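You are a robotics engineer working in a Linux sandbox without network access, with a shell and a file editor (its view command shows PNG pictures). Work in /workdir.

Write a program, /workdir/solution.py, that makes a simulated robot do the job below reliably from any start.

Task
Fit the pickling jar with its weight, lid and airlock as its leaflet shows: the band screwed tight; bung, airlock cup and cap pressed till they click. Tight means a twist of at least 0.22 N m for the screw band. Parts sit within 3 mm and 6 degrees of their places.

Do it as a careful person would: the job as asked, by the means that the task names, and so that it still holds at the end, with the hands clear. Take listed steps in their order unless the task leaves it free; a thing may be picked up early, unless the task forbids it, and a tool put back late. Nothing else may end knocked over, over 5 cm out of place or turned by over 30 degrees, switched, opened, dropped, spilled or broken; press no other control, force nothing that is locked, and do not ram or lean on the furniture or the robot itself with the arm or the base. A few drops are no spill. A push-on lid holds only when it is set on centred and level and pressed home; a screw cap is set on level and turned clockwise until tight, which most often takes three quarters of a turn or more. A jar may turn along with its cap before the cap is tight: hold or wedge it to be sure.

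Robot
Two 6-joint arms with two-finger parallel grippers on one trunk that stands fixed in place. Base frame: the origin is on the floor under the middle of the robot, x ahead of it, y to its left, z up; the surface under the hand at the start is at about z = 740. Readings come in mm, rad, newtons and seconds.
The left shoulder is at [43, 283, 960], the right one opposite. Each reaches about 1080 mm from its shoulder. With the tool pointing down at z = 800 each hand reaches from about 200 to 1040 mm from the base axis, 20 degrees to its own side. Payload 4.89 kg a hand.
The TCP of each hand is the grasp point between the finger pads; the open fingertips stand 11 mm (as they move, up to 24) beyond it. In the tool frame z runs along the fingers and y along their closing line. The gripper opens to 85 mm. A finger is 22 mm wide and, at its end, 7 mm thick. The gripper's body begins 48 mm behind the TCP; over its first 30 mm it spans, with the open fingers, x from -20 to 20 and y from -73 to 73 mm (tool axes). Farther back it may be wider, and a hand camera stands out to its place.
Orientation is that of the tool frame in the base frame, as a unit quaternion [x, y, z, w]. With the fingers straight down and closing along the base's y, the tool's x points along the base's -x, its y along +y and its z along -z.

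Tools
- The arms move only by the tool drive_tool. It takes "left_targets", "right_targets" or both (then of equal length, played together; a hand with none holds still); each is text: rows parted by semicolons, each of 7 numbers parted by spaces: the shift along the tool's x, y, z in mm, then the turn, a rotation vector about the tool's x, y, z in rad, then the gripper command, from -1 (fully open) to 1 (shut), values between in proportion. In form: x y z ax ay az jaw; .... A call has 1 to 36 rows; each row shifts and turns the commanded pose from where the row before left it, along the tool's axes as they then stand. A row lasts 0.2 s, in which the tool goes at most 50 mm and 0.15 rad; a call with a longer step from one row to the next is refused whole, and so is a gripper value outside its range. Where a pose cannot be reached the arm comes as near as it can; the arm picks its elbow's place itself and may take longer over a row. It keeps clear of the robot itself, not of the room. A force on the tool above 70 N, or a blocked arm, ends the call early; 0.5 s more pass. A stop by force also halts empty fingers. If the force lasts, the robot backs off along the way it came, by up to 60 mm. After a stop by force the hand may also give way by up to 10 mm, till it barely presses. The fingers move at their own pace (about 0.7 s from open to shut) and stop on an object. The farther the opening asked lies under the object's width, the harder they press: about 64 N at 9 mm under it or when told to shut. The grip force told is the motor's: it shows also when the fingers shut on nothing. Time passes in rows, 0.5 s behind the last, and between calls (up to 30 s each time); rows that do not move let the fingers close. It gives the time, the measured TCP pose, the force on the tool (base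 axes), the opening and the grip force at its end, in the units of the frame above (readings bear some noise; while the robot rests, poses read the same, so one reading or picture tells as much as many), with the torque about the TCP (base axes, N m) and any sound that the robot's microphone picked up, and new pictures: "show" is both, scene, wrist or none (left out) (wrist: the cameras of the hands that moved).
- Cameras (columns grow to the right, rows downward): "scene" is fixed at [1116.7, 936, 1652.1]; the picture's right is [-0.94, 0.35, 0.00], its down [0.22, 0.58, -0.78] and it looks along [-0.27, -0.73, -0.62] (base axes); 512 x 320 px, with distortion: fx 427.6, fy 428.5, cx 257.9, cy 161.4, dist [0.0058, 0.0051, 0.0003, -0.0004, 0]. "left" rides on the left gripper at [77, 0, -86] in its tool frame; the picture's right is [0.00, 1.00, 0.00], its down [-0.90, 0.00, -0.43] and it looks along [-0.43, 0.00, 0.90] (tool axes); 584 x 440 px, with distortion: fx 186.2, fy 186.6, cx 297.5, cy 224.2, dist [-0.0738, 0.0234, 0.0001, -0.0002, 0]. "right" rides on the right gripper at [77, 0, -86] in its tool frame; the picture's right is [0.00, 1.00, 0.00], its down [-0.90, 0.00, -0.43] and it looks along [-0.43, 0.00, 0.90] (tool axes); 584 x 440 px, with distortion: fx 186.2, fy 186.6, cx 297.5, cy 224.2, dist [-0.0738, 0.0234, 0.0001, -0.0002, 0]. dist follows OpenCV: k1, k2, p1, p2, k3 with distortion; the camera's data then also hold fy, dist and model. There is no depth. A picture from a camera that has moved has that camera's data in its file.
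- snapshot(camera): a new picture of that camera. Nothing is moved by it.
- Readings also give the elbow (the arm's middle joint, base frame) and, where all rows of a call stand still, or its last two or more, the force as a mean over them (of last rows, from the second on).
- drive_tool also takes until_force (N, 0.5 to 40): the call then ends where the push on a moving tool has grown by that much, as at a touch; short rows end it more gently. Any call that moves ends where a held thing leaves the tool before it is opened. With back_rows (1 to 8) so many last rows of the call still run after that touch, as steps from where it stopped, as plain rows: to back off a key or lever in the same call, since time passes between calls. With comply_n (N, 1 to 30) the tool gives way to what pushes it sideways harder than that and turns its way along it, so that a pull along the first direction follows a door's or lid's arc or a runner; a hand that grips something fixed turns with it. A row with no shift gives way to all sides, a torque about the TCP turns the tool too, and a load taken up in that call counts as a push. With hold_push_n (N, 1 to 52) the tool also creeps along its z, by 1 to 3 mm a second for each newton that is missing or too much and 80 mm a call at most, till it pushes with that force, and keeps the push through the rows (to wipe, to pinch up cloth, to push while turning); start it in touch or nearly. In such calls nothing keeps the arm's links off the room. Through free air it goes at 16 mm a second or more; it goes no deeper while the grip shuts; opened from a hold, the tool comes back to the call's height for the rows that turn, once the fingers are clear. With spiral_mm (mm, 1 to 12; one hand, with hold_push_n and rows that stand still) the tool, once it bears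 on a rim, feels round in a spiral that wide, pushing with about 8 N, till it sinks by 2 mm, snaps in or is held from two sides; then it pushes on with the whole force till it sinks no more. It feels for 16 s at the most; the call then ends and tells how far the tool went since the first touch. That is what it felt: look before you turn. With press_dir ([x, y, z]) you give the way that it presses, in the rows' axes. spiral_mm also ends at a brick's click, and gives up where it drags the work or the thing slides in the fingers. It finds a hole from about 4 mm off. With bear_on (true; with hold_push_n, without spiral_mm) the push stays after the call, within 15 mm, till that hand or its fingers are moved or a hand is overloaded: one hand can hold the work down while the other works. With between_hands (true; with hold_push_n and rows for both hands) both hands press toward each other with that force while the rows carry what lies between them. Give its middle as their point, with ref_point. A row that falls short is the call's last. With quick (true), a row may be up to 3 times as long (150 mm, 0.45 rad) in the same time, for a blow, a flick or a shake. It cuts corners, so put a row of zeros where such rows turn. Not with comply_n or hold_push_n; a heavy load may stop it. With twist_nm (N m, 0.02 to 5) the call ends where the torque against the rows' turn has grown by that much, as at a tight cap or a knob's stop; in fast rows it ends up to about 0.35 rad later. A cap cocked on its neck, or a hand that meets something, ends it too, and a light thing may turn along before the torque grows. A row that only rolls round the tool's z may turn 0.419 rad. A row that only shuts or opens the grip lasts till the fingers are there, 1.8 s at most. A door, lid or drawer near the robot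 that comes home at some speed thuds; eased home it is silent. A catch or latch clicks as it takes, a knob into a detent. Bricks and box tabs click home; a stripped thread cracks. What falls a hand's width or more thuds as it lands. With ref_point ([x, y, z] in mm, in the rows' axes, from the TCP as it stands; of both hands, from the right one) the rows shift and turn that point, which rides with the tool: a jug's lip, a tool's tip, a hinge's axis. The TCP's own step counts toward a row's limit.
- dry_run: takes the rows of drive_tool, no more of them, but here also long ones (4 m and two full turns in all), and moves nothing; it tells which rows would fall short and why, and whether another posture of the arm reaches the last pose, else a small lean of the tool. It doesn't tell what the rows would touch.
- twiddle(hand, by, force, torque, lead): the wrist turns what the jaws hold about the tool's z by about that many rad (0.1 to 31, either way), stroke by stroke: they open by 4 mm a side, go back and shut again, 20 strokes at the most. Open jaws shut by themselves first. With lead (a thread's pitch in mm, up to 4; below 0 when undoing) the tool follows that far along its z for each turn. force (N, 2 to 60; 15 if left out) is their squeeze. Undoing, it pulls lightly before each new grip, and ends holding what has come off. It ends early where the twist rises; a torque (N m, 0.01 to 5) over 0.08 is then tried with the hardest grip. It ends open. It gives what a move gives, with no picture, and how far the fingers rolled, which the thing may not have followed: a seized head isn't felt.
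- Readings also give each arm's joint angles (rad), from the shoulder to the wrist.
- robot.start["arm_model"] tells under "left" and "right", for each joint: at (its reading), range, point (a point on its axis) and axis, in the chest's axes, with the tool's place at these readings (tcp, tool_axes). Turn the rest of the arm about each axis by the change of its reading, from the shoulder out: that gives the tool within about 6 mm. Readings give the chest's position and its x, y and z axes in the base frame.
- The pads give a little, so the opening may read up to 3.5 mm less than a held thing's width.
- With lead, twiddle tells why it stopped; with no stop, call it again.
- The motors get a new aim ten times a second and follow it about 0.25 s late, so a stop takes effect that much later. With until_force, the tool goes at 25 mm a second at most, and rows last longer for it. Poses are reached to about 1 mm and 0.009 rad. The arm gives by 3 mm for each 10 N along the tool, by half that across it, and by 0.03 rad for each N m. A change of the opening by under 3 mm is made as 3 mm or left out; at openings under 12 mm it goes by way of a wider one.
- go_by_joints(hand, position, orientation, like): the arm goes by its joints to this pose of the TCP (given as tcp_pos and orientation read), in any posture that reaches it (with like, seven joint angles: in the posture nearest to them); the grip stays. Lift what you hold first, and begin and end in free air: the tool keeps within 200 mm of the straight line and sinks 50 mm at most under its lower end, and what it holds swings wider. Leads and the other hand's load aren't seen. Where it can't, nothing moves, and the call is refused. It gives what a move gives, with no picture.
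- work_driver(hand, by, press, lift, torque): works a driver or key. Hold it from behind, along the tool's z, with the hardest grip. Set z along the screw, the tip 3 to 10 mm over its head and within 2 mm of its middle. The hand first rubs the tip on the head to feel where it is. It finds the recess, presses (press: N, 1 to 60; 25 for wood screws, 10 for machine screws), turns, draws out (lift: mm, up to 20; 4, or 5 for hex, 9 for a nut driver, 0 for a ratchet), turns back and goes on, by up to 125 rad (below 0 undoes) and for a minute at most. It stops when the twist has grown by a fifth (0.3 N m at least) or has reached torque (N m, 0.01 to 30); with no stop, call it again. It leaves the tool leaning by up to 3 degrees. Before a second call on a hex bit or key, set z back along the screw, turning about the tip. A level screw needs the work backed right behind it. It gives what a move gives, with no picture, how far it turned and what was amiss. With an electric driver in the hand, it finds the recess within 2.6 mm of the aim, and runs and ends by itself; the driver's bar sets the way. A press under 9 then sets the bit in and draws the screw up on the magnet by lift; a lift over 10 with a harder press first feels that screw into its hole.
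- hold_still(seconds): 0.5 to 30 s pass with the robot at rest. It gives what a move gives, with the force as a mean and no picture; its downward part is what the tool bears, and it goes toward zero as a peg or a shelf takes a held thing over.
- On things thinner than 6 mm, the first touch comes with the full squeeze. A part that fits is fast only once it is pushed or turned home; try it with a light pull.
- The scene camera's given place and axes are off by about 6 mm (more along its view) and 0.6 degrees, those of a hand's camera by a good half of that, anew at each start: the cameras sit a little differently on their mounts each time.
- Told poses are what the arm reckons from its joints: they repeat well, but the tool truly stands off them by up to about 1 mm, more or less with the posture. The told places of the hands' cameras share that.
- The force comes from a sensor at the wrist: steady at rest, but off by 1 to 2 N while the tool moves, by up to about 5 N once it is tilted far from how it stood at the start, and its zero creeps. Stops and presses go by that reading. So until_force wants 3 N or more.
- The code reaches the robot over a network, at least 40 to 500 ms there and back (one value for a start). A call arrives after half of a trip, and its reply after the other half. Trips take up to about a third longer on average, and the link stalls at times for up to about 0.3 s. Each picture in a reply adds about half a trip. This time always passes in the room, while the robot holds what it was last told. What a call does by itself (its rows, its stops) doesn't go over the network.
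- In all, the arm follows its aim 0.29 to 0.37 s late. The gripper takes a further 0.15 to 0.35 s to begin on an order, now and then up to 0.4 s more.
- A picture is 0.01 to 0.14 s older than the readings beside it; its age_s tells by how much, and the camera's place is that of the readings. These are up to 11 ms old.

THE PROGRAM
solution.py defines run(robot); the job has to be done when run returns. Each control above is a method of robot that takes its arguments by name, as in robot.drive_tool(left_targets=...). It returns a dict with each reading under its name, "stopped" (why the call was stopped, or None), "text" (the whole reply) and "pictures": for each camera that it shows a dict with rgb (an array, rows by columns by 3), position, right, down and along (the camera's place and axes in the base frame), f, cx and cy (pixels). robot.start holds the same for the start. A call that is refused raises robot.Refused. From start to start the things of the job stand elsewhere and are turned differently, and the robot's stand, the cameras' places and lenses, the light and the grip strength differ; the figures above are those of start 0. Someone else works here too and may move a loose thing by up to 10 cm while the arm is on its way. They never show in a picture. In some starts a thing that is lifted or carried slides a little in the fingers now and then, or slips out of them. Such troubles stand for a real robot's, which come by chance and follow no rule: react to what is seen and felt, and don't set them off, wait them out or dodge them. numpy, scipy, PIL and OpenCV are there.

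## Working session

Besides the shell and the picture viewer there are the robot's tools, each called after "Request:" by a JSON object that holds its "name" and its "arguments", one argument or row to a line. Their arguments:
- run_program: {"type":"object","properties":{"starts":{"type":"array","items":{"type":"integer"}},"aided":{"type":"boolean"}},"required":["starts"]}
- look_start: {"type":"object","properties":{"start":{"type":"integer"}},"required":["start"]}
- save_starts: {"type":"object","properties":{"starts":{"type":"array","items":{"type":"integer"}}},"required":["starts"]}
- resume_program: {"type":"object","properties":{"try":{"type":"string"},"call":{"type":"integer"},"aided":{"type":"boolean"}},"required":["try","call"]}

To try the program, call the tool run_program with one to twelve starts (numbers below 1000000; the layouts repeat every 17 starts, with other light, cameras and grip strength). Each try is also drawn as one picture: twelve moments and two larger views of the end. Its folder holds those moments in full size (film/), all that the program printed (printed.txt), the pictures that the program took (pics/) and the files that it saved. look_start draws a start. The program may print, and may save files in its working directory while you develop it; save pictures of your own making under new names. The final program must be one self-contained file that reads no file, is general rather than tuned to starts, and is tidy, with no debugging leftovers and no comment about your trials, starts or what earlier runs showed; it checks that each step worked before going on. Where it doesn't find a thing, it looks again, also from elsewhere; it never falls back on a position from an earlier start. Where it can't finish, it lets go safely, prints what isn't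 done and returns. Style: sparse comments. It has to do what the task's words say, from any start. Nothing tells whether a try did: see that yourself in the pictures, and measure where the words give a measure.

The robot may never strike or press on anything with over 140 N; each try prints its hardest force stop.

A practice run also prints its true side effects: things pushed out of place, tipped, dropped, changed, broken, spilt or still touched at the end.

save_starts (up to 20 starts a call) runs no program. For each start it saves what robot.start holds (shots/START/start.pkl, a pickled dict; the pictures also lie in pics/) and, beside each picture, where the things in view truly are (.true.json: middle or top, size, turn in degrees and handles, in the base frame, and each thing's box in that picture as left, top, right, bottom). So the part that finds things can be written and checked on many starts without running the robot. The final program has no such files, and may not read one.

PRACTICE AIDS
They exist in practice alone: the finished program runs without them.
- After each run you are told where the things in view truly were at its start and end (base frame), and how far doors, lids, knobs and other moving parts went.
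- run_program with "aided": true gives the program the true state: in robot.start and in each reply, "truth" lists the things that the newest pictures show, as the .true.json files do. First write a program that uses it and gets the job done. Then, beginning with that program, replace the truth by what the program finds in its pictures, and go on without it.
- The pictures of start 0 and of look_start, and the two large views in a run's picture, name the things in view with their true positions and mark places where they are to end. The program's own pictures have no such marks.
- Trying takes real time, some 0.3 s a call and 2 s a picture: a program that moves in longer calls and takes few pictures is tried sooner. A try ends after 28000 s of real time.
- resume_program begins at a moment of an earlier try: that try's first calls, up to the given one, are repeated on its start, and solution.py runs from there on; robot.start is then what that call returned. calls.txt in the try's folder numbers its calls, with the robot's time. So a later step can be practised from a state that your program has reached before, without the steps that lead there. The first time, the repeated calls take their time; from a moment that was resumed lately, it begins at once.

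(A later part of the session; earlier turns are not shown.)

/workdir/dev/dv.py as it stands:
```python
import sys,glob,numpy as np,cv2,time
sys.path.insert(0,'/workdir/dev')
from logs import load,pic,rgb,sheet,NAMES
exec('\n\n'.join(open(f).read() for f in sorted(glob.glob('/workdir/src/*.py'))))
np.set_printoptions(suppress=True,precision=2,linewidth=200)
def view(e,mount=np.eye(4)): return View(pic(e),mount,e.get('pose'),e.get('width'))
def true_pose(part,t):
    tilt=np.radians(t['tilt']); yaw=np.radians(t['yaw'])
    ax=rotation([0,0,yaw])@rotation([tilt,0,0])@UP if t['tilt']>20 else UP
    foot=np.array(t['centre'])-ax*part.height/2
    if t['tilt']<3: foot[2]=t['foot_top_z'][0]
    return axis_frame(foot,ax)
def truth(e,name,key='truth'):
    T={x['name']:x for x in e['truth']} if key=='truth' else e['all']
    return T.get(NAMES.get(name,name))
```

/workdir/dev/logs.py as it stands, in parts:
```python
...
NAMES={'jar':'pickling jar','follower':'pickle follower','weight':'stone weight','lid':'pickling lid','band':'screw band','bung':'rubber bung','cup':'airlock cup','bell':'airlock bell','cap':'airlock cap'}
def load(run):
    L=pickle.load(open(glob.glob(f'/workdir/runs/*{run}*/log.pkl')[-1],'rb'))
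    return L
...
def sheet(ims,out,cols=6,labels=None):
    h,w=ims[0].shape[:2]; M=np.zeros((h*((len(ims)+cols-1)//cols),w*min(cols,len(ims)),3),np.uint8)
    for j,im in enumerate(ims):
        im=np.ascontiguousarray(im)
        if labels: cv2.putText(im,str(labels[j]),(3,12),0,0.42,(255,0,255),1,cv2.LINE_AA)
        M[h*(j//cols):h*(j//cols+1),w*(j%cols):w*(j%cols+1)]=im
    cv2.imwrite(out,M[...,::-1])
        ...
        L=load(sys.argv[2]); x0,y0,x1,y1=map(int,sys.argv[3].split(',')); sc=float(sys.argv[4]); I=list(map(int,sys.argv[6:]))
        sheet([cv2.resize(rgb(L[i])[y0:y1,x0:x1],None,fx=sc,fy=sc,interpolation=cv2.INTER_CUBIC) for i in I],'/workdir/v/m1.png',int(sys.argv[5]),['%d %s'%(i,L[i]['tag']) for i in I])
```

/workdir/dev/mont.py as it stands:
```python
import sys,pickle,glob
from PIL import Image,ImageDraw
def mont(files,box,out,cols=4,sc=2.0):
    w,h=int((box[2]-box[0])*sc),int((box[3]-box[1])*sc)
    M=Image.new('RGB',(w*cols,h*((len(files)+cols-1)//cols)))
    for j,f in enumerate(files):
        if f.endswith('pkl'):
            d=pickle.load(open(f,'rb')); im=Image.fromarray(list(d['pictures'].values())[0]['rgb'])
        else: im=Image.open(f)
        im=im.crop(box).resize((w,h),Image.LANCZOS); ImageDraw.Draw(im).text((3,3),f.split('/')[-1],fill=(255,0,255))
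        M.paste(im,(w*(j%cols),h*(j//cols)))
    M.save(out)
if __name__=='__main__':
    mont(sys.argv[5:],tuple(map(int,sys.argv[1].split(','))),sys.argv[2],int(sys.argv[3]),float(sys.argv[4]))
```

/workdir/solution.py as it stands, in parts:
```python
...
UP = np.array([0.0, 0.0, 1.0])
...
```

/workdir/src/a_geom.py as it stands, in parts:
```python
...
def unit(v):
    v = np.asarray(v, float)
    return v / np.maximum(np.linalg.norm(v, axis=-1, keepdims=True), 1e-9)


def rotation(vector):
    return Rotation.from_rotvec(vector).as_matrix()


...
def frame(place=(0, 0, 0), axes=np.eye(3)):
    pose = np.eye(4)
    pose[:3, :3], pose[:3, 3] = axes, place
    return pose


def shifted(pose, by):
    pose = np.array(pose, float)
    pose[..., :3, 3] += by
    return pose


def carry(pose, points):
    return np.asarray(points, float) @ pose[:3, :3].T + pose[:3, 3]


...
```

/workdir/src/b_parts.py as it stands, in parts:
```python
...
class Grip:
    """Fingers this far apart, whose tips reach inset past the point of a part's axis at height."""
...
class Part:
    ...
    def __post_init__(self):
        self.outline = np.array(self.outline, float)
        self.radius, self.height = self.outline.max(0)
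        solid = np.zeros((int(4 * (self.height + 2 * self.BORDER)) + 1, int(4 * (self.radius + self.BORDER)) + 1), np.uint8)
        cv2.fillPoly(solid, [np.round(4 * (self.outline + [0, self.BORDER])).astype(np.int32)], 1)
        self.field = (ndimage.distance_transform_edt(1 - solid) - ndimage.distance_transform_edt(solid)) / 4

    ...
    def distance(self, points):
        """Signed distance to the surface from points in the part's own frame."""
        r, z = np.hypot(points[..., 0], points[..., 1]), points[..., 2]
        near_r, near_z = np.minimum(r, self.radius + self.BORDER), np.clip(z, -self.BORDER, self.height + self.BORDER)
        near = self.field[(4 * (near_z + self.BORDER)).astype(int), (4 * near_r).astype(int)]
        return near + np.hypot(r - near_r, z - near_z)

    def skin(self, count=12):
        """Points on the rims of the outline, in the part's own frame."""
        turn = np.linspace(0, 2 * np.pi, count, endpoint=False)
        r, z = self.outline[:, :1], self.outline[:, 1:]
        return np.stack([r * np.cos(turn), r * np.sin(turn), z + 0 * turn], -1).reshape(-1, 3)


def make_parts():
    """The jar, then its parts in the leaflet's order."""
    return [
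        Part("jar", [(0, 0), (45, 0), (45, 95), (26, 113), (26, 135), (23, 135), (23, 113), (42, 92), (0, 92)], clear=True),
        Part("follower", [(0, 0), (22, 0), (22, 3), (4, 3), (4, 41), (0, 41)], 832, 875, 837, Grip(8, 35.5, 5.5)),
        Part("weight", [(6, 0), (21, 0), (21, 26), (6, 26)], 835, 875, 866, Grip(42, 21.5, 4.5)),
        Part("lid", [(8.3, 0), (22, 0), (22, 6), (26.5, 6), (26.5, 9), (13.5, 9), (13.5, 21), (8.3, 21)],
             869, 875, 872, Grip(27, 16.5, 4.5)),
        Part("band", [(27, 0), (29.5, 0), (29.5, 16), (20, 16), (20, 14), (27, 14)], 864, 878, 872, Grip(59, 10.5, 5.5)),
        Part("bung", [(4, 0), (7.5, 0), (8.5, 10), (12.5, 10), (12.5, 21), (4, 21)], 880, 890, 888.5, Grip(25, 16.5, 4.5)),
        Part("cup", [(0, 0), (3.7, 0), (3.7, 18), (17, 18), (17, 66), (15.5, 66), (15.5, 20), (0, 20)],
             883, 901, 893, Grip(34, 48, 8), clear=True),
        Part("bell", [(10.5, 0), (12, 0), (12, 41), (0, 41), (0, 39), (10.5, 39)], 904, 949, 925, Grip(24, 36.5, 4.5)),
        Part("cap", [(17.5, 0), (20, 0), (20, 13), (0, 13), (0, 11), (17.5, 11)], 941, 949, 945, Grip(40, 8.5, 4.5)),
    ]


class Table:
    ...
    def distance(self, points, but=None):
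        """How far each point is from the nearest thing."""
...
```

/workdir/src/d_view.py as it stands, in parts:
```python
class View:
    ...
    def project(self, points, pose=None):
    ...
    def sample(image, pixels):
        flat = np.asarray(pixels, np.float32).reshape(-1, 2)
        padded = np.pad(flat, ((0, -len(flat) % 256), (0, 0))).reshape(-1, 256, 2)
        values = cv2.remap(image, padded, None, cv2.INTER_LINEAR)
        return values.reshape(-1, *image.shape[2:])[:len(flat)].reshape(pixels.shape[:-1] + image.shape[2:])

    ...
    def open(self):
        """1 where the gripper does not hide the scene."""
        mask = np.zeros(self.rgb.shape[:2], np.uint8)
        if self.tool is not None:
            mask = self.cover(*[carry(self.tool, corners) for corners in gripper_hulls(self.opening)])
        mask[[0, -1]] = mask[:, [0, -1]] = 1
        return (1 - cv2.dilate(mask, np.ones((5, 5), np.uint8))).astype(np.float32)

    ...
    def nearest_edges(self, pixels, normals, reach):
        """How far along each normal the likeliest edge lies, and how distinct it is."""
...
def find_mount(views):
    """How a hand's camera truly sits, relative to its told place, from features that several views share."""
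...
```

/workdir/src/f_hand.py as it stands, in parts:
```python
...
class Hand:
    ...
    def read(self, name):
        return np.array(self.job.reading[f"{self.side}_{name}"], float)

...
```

```bash
cd /workdir && cat > src/e_fit.py <<'E'
def visible_edges(part, pose, view, others=(), spacing=2.5):
    """Points on the edges of a part that a view shows, in the part's frame, with their pixels and normals."""
    eye = carry(np.linalg.inv(pose), view.pose[:3, 3])
    step = spacing * np.linalg.norm(eye) / view.focal[0]
    heading, lines = np.arctan2(eye[1], eye[0]), []
    for r, z in part.rims:
        count = max(int(2 * np.pi * r / step), 6)
        turn = heading + np.arange(count) * 2 * np.pi / count
        lines.append([(r + 0 * turn, turn + ahead, z + 0 * turn) for ahead in (0, 0.02)])
    for (r0, z0), (r1, z1) in part.flanks:
        grazing = (r0 + (r1 - r0) * (eye[2] - z0) / (z1 - z0)) / max(np.hypot(*eye[:2]), 1e-3)
        count = int((z1 - z0) * np.hypot(*unit(eye)[:2]) / step)
        if abs(grazing) < 1 and count:
            share = np.tile((np.arange(count) + 0.5) / count, 2)
            turn = heading + np.repeat([-1, 1], count) * np.arccos(grazing)
            lines.append([(r0 + (r1 - r0) * s, turn, z0 + (z1 - z0) * s) for s in (share, share + 0.02)])
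    r, turn, z = np.moveaxis(np.concatenate(lines, -1), 1, 0)
    points, ahead = np.stack([r * np.cos(turn), r * np.sin(turn), z], -1)
    pixels = view.project(carry(pose, points))
    normals = unit(view.project(carry(pose, ahead)) - pixels)[:, ::-1] * [1, -1]
    sight = points[:, None] + unit(eye - points)[:, None] * np.arange(1, 75, 1.5)[:, None]
    seen = (view.sample(view.open, pixels) > 0.9) & (part.clear | (part.distance(sight).min(1) > -0.45))
    for other in others:
        if not other.clear:
            seen &= other.distance(carry(np.linalg.inv(other.pose) @ pose, 2 * sight - points[:, None] - 0.5)).min(1) > -0.3
    return points[seen], pixels[seen], normals[seen]


def freedom(shift, turn=(0, 0, 0), axes=np.eye(3)):
    """How far a part may be from its supposed pose: along and about the axes."""
    return np.kron(np.eye(2), axes) * np.concatenate([shift, turn])


def match_edges(part, pose, view, others, reach):
    """A function of the poses of part and camera that tells by how many pixels the part's edges miss those in the view."""
    points, pixels, normals = visible_edges(part, pose, view, others)
    if not len(points):
        return lambda pose, camera=None: np.zeros(0)
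    offsets, weights = view.nearest_edges(pixels, normals, reach)

    def misses(pose, camera=None):
        error = ((view.project(carry(pose, points), camera) - pixels) * normals).sum(1) - offsets
        return np.sign(error) * np.sqrt(weights * np.log1p((error / (0.45 * reach)) ** 2))

    return misses


def fit_edges(part, pose, views, slack, others=(), reaches=(2.5, 1.6, 1.1, 0.9)):
    """The pose near the given one at which the part's edges lie best on those in the views."""
    pivot = carry(pose, UP * part.height / 2)

    def moved(change):
        shift, turn = np.split(slack @ change, 2)
        return frame(pivot + shift, rotation(turn)) @ shifted(pose, -pivot)

    change = np.zeros(6)
    for reach in reaches:
        matches = [match_edges(part, moved(change), view, others, reach) for view in views]
        change = optimize.least_squares(lambda c: np.concatenate([c] + [m(moved(c)) for m in matches]), change, max_nfev=8, x_scale="jac").x
    return moved(change)


def edge_scores(part, pose, views, shifts, others=()):
    """For each shift of the part, how well its edges agree with the views, from about 0 to 1."""
    total, count = np.zeros(len(shifts)), 0
    for view in views:
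        points, _, normals = visible_edges(part, pose, view, others)
        if len(points):
            doubled = np.column_stack([normals[:, 0] ** 2 - normals[:, 1] ** 2, 2 * normals[:, 0] * normals[:, 1]])
            total += (view.sample(view.grain, view.project(carry(pose, points) + shifts[:, None])) * doubled).sum((1, 2))
            count += len(points)
    return total / max(count, 20)
E
python3 - <<'E'
s=open('/workdir/src/b_parts.py').read()
s=s.replace('''        self.radius, self.height = self.outline.max(0)
''','''        self.radius, self.height = self.outline.max(0)
        self.rims = [(r, z) for r, z in self.outline if r > 0]
        self.flanks = [(a, b) for a, b in pairwise(self.outline) if b[1] > a[1]]
''')
s=s.replace("(4, 3), (4, 41), (0, 41)], 832, 875, 837, Grip(8,","(5, 3), (5, 41), (0, 41)], 832, 875, 837, Grip(10,")
open('/workdir/src/b_parts.py','w').write(s)
E
cat >> dev/dv.py <<'E'
def crop(v,part,pose,size=300,draw=True,others=(),span=1.25,dots=None):
    px=v.project(carry(pose,part.skin(24))); c=(px.max(0)+px.min(0))/2; h=max((px.max(0)-px.min(0)).max()/2*span,10); k=size/(2*h)
    A=np.array([[k,0,size/2-k*c[0]],[0,k,size/2-k*c[1]]]); im=cv2.warpAffine(v.rgb,A,(size,size),flags=cv2.INTER_CUBIC).clip(0,255).astype(np.uint8)
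    if draw:
        for p in visible_edges(part,pose,v,others)[1]: cv2.circle(im,tuple(np.round(8*(A@[*p,1])).astype(int)),8,(255,0,255),-1,cv2.LINE_AA,3)
    return im
_M={}
def mount(run,side):
    import os,pickle
    f=f'/workdir/v/mount_{run}_{side}.npy'
    if not os.path.exists(f):
        L=load(run); V=[view(e) for e in L if e['tag'] in('survey','start','calib') and e['side']==side]
        np.save(f,find_mount(V)[0])
    return np.load(f)
P={p.name:p for p in make_parts()}
E
cat > /tmp/t3.py <<'E'
exec(open('/workdir/dev/dv.py').read())
run='013_start103'; L=load(run); M=mount(run,'right'); ims=[];ims2=[]
for nm,I in (('follower',(27,30)),('weight',(39,42)),('lid',(51,54)),('band',(63,66)),('bung',(94,97)),('jar',(33,34))):
    V=[view(L[i],M) for i in I]; part=P[nm]; p0=true_pose(part,truth(L[I[0]],nm))
    t=time.time(); p=fit_edges(part,p0,V,freedom((5,5,3))); print(nm,(p-p0)[:3,3],edge_scores(part,p,V,np.zeros((1,3))),time.time()-t)
    ims.append(crop(V[0],part,p)); ims2.append(crop(V[1],part,p))
sheet(ims+ims2,'/workdir/v/m1.png',6)
E
python3 /tmp/t3.py
```

```text
follower [0.09 0.4  1.2 ] [0.8] 0.25466251373291016
weight [-0.1   0.19 -0.35] [0.66] 0.25388526916503906
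lid [ 0.11 -0.05 -0.19] [0.79] 0.3004612922668457
band [-0.06  0.32 -0.12] [0.82] 0.32152557373046875
bung [-0.43  0.28 -0.14] [0.85] 0.2526283264160156
jar [-0.41  0.07  2.18] [0.59] 0.31455039978027344
```

View /workdir/v/m1.png

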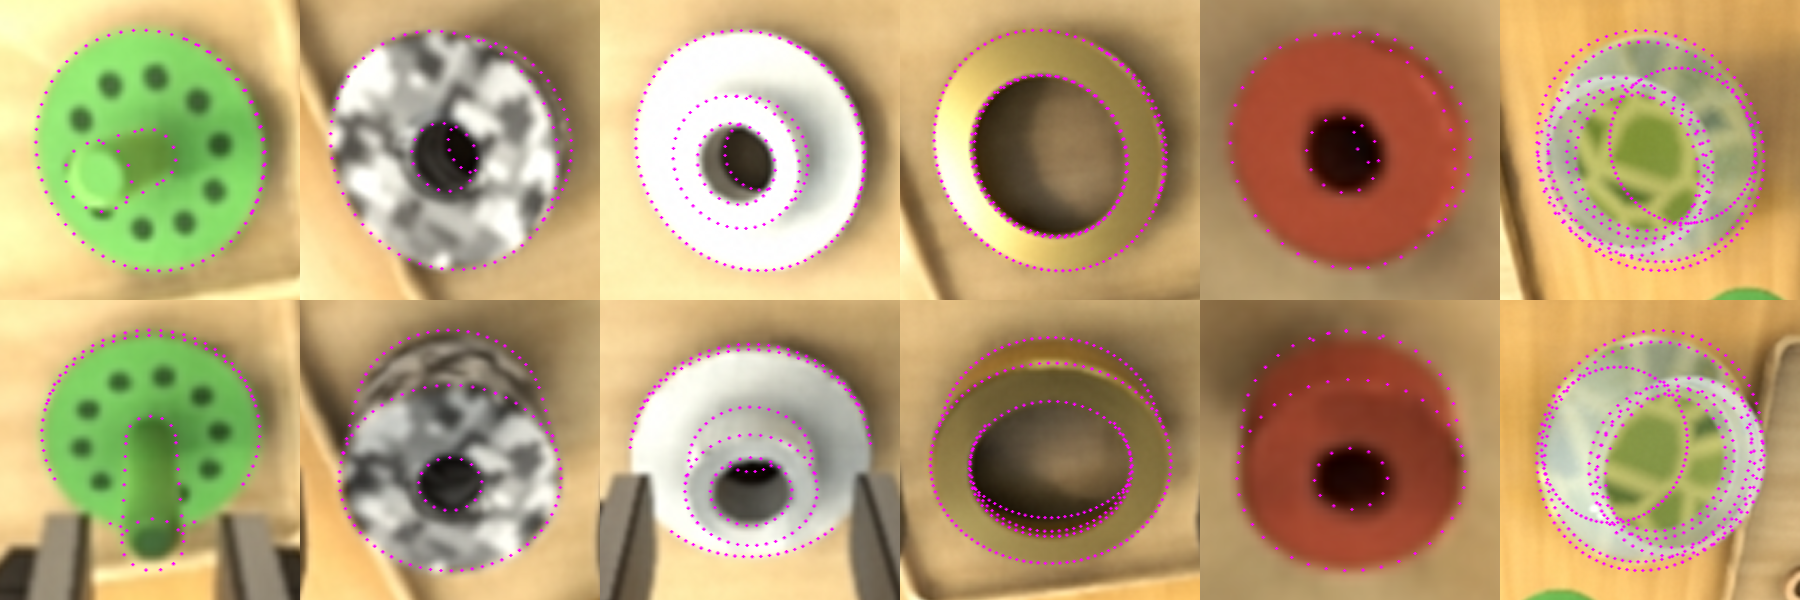

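```bash
cd /workdir && cat > /tmp/t4.py <<'E'
exec(open('/workdir/dev/dv.py').read())
import pickle
def heat(part,items,zs,rs):
    H=np.zeros((len(zs),len(rs))); N=H+1e-6; turn=np.linspace(0,2*np.pi,48,endpoint=False)
    for v,pose in items:
        gx,gy=(cv2.Sobel(v.tones,-1,*o,scale=1/8) for o in((1,0),(0,1)))
        Z,R,T=np.meshgrid(zs,rs,turn,indexing='ij')
        px=v.project(carry(pose,np.stack([R*np.cos(T),R*np.sin(T),Z],-1))); p2=v.project(carry(pose,np.stack([R*np.cos(T+.02),R*np.sin(T+.02),Z],-1)))
        n=unit(p2-px)[...,::-1]*[1,-1]; ok=v.sample(v.open,px)
        GX,GY=v.sample(gx,px),v.sample(gy,px)
        g=np.linalg.norm(GX*n[...,:1]+GY*n[...,1:],axis=-1); t=np.linalg.norm(-GX*n[...,1:]+GY*n[...,:1],axis=-1)
        H+=((np.sqrt(g)-np.sqrt(t))*ok).sum(-1); N+=ok.sum(-1)
    return H/N
def show(part,H,zs,rs,k):
    im=cv2.applyColorMap(np.clip(H/H.max()*255,0,255).astype(np.uint8),cv2.COLORMAP_INFERNO)[::-1,:,::-1]; st=rs[1]-rs[0]
    im=np.ascontiguousarray(cv2.resize(im,None,fx=k*st,fy=k*st,interpolation=cv2.INTER_CUBIC))
    pts=np.column_stack([(part.outline[:,0]-rs[0]+st/2)*k,(zs[-1]-part.outline[:,1]+st/2)*k]); cv2.polylines(im,[pts.astype(np.int32)],True,(0,255,255),1)
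    pk=(H==ndimage.maximum_filter(H,7))&(H>.25*H.max()); print(part.name,[(round(rs[j],2),round(zs[i],2),round(H[i,j],1)) for i,j in zip(*np.nonzero(pk))].__repr__().replace('np.float64',''))
    return im
if __name__=='__main__':
  out=[]
  for nm in ('follower','weight','lid','band','bung','jar'):
    part=P[nm]; items=[]
    for run in ('013_start102','013_start103','013_start111'):
        L=load(run)
        for e in L:
            t=truth(e,nm)
            if not e['side'] or not t or t['tilt']>1 or e['load']==nm or t['foot_top_z'][0] not in(740,746): continue
            if nm=='jar' and e['all'][NAMES['lid']]['centre'][2]>800: continue
            v=view(e,mount(run,e['side'])); p0=true_pose(part,t); d=np.linalg.norm(v.pose[:3,3]-carry(p0,UP*part.height))
            if d<(260 if nm=='jar' else 185) and len(visible_edges(part,p0,v)[0])>40:
                items.append((v,fit_edges(part,p0,[v],freedom((1.5,1.5,.01)))))
    items=items[::max(1,len(items)//30)]
    st=.5 if nm=='jar' else .25
    zs=np.arange(80 if nm=='jar' else -3,part.height+4,st); rs=np.arange(15 if nm=='jar' else 2,part.radius+3,st); print(len(items),end=' ')
    im=show(part,heat(part,items,zs,rs),zs,rs,8 if nm=='jar' else 9.6); c=np.zeros((480,300,3),np.uint8); c[:im.shape[0],:im.shape[1]]=im[:480,:300]; out.append(c)
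  sheet(out,'/workdir/v/m1.png',6)
E
python3 /tmp/t4.py; python3 dev/mont.py 200,40,400,240 v/m2.png 4 2.2 runs/006_start6/s000_side.pkl runs/006_start6/s019_side.pkl runs/006_start6/s032_side.pkl runs/010_start6/s008_side.pkl
```

```text
24 follower [((22.0), (2.5), (3.6)), ((5.25), (38.0), (1.2)), ((3.0), (40.25), (1.6))]
10 weight [((20.75), (-2.0), (1.0)), ((21.0), (1.25), (1.0)), ((21.5), (3.5), (1.0)), ((22.0), (9.75), (1.0)), ((22.25), (11.0), (1.0)), ((21.75), (12.75), (1.0)), ((22.0), (13.75), (1.0)), ((6.25), (25.25), (3.3)), ((21.0), (26.5), (2.5))]
35 lid [((7.5), (7.75), (2.7)), ((26.5), (8.25), (4.1)), ((14.0), (13.75), (1.5)), ((7.75), (20.25), (5.4)), ((13.25), (21.0), (1.9))]
23 band [((29.0), (-1.25), (1.3)), ((25.75), (2.75), (1.3)), ((27.25), (7.75), (1.2)), ((19.75), (15.5), (4.2)), ((29.0), (16.0), (2.6))]
25 bung [((4.25), (20.5), (4.0)), ((12.25), (20.75), (2.7))]
37 jar [((45.0), (88.0), (1.8)), ((17.0), (92.5), (0.5)), ((23.5), (111.0), (0.9)), ((26.5), (112.5), (0.8)), ((22.5), (120.0), (0.8)), ((27.5), (121.0), (0.7)), ((23.0), (125.5), (0.9)), ((23.0), (128.0), (0.9)), ((23.5), (135.0), (1.5)), ((26.5), (135.5), (1.7)), ((24.5), (138.0), (1.6))]
```

View /workdir/v/m1.png

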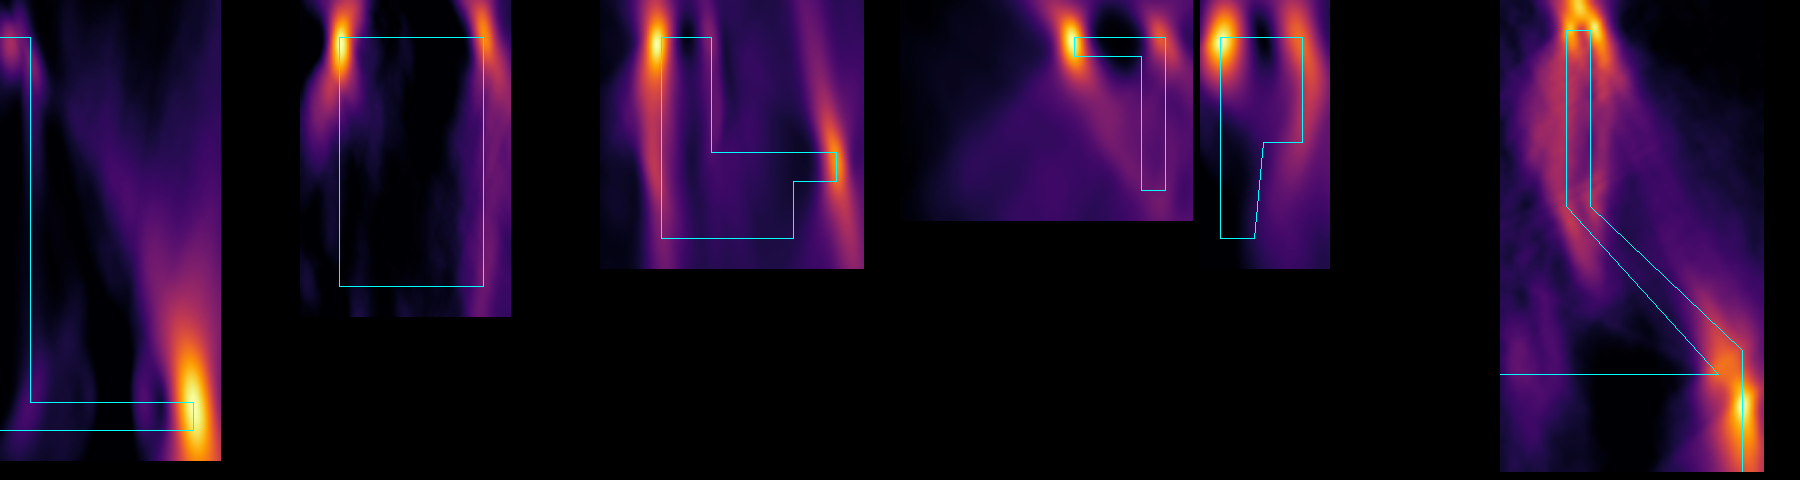

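View /workdir/v/m2.png

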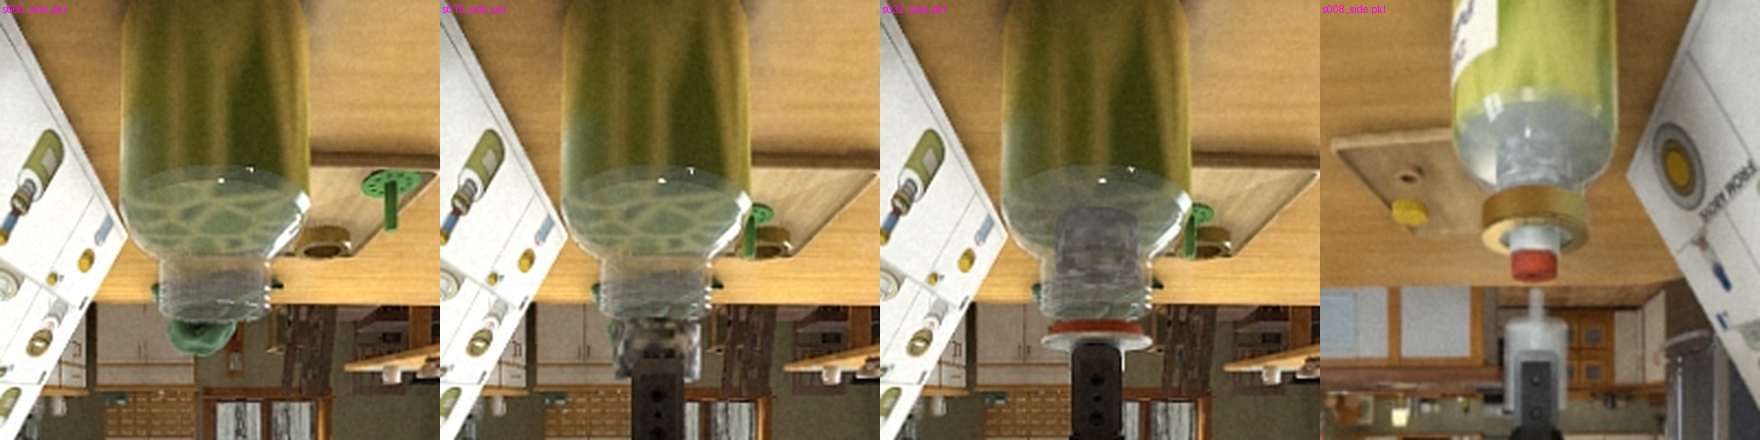

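```bash
cd /workdir && ls && wc -l src/*.py dev/*.py
```

```text
dev
pics
runs
shots
solution.py
src
start0
v
   76 src/a_geom.py
  118 src/b_parts.py
   85 src/c_kin.py
  129 src/d_view.py
   72 src/e_fit.py
  133 src/f_hand.py
  212 src/g_job.py
   80 dev/aid1.py
   71 dev/base0.py
    7 dev/cam.py
   30 dev/dv.py
   37 dev/fake.py
    9 dev/lay.py
   25 dev/logs.py
   14 dev/mont.py
    7 dev/pl.py
   11 dev/t_kin.py
 1116 total
```

```bash
cd /workdir && cat src/a_geom.py src/b_parts.py
```

```text
"""Fits the pickling jar: follower, weight, lid, band, bung, airlock cup, bell and cap.

Lengths are in mm and angles in rad; places are in the base frame unless a name says otherwise.
"""
from dataclasses import dataclass
from functools import cache, cached_property
from itertools import combinations, pairwise

import cv2
import numpy as np
from scipy import ndimage, optimize
from scipy.spatial import cKDTree
from scipy.spatial.transform import Rotation

TABLE = 740.0
TRAY_FLOOR = TABLE + 6
UP = np.array([0.0, 0.0, 1.0])
DOWN = np.diag([-1.0, 1.0, -1.0])
FULL_OPENING = 85.2
CAMERA = np.array([[0, -0.903, -0.43, 77], [1, 0, 0, 0], [0, -0.43, 0.903, -86], [0, 0, 0, 1]])


class Trouble(Exception):
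    """A step did not work."""


def unit(v):
    v = np.asarray(v, float)
    return v / np.maximum(np.linalg.norm(v, axis=-1, keepdims=True), 1e-9)


def rotation(vector):
    return Rotation.from_rotvec(vector).as_matrix()


def rotation_vector(matrix):
    return Rotation.from_matrix(matrix).as_rotvec()


def angle_between(a, b):
    return float(np.arccos(np.clip(unit(a) @ unit(b), -1, 1)))


def frame(place=(0, 0, 0), axes=np.eye(3)):
    pose = np.eye(4)
    pose[:3, :3], pose[:3, 3] = axes, place
    return pose


def shifted(pose, by):
    pose = np.array(pose, float)
    pose[..., :3, 3] += by
    return pose


def carry(pose, points):
    return np.asarray(points, float) @ pose[:3, :3].T + pose[:3, 3]


def axis_frame(foot, axis):
    """A frame at foot whose z is axis."""
    axis = unit(axis)
    x = unit(np.cross([0, 1, 0] if abs(axis[1]) < 0.9 else [1, 0, 0], axis))
    return frame(foot, np.column_stack([x, np.cross(axis, x), axis]))


def tool_axes(yaw, lean=0.0):
    """Fingers down; a positive lean lowers the camera's side."""
    return rotation([0, 0, yaw]) @ rotation([0, -lean, 0]) @ DOWN


def fingertip(opening):
    """How far the fingertips stand beyond the TCP."""
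    return np.sqrt(57.3 ** 2 - (36.8 - (FULL_OPENING - opening) / 2) ** 2) - 32.9


@dataclass
class Grip:
    """Fingers this far apart, whose tips reach inset past the point of a part's axis at height."""

    width: float
    height: float
    inset: float

    def hold(self, degrees):
        """The part's pose in the tool frame when the fingers lean so far from its axis."""
        lean = np.radians(degrees)
        pad = [np.clip(9 * np.sin(lean), -6, 6) * (abs(degrees) < 50), 0, fingertip(self.width) - self.inset]
        axes = tool_axes(0, lean)
        return np.linalg.inv(frame(UP * self.height - axes @ pad, axes))


@dataclass(eq=False)
class Part:
    """A round thing, whose pose has its origin at the foot and its z along the axis."""

    name: str
    outline: list  # half a section, anticlockwise, as (radius, height)
    seat: float = TABLE  # height of the foot when fitted
    entry: float = TABLE  # height of the foot where it first meets the part below
    entered: float = TABLE  # a foot lower than this has found its way in
    grip: Grip = None
    clear: bool = False
    pose: np.ndarray = None

    BORDER = 30

    def __post_init__(self):
        self.outline = np.array(self.outline, float)
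        self.radius, self.height = self.outline.max(0)
        self.rims = [(r, z) for r, z in self.outline if r > 0]
        self.flanks = [(a, b) for a, b in pairwise(self.outline) if b[1] > a[1]]
        solid = np.zeros((int(4 * (self.height + 2 * self.BORDER)) + 1, int(4 * (self.radius + self.BORDER)) + 1), np.uint8)
        cv2.fillPoly(solid, [np.round(4 * (self.outline + [0, self.BORDER])).astype(np.int32)], 1)
        self.field = (ndimage.distance_transform_edt(1 - solid) - ndimage.distance_transform_edt(solid)) / 4

    @property
    def top(self):
        return carry(self.pose, [0, 0, self.height])

    @property
    def middle(self):
        return carry(self.pose, [0, 0, self.height / 2])

    @property
    def tilt(self):
        return angle_between(self.pose[:3, 2], UP)

    def distance(self, points):
        """Signed distance to the surface from points in the part's own frame."""
        r, z = np.hypot(points[..., 0], points[..., 1]), points[..., 2]
        near_r, near_z = np.minimum(r, self.radius + self.BORDER), np.clip(z, -self.BORDER, self.height + self.BORDER)
        near = self.field[(4 * (near_z + self.BORDER)).astype(int), (4 * near_r).astype(int)]
        return near + np.hypot(r - near_r, z - near_z)

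    def skin(self, count=12):
        """Points on the rims of the outline, in the part's own frame."""
        turn = np.linspace(0, 2 * np.pi, count, endpoint=False)
        r, z = self.outline[:, :1], self.outline[:, 1:]
        return np.stack([r * np.cos(turn), r * np.sin(turn), z + 0 * turn], -1).reshape(-1, 3)


def make_parts():
    """The jar, then its parts in the leaflet's order."""
    return [
        Part("jar", [(0, 0), (45, 0), (45, 95), (26, 113), (26, 135), (23, 135), (23, 113), (42, 92), (0, 92)], clear=True),
        Part("follower", [(0, 0), (22, 0), (22, 3), (5, 3), (5, 41), (0, 41)], 832, 875, 837, Grip(10, 35.5, 5.5)),
        Part("weight", [(6, 0), (21, 0), (21, 26), (6, 26)], 835, 875, 866, Grip(42, 21.5, 4.5)),
        Part("lid", [(8.3, 0), (22, 0), (22, 6), (26.5, 6), (26.5, 9), (13.5, 9), (13.5, 21), (8.3, 21)],
             869, 875, 872, Grip(27, 16.5, 4.5)),
        Part("band", [(27, 0), (29.5, 0), (29.5, 16), (20, 16), (20, 14), (27, 14)], 864, 878, 872, Grip(59, 10.5, 5.5)),
        Part("bung", [(4, 0), (7.5, 0), (8.5, 10), (12.5, 10), (12.5, 21), (4, 21)], 880, 890, 888.5, Grip(25, 16.5, 4.5)),
        Part("cup", [(0, 0), (3.7, 0), (3.7, 18), (17, 18), (17, 66), (15.5, 66), (15.5, 20), (0, 20)],
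             883, 901, 893, Grip(34, 48, 8), clear=True),
        Part("bell", [(10.5, 0), (12, 0), (12, 41), (0, 41), (0, 39), (10.5, 39)], 904, 949, 925, Grip(24, 36.5, 4.5)),
        Part("cap", [(17.5, 0), (20, 0), (20, 13), (0, 13), (0, 11), (17.5, 11)], 941, 949, 945, Grip(40, 8.5, 4.5)),
    ]


class Table:
    """What stands on the table, as far as it has been seen."""

    LEAFLET = np.array([(96.5, 0), (-37, 265), (-96.5, 0)])
    LEAFLET_WIDTH = 420

    def __init__(self):
        self.parts = make_parts()
        self.leaflet = None
        self.heaps = np.zeros((0, 3))

    def leaflet_distance(self, points):
        local = carry(np.linalg.inv(self.leaflet), points)
        front, top, back = self.LEAFLET
        faces = [(local[..., ::2] - a) @ unit([(b - a)[1], (a - b)[0]]) for a, b in ((front, top), (top, back))]
        beside = np.maximum(abs(local[..., 1]) - self.LEAFLET_WIDTH / 2, 0)
        return np.hypot(beside, np.maximum(np.max(faces + [local[..., 2] - top[1]], 0), 0))

    def distance(self, points, but=None):
        """How far each point is from the nearest thing."""
        distance = self.leaflet_distance(points) - 5
        for part in self.parts:
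            if part.pose is not None and part is not but:
                distance = np.minimum(distance, part.distance(carry(np.linalg.inv(part.pose), points)))
        if len(self.heaps):
            distance = np.minimum(distance, cKDTree(self.heaps).query(points, distance_upper_bound=80)[0])
        return distance

    def bare_spot(self, part):
        """A clear and even place on the table, not far from the jar."""
        spots = np.array([(x, y, TABLE) for x in range(620, 861, 10) for y in range(-300, 301, 10)], float)
        room = np.min([self.distance(spots + z * UP, part) for z in (15, 70)], 0)
        cost = np.maximum(95 - room, 0) + 0.05 * np.linalg.norm(spots - self.parts[0].pose[:3, 3], axis=1)
        cost += self.unevenness(spots, 45) + 0.03 * np.linalg.norm(spots - part.middle, axis=1)
        return spots[cost.argmin()]
```

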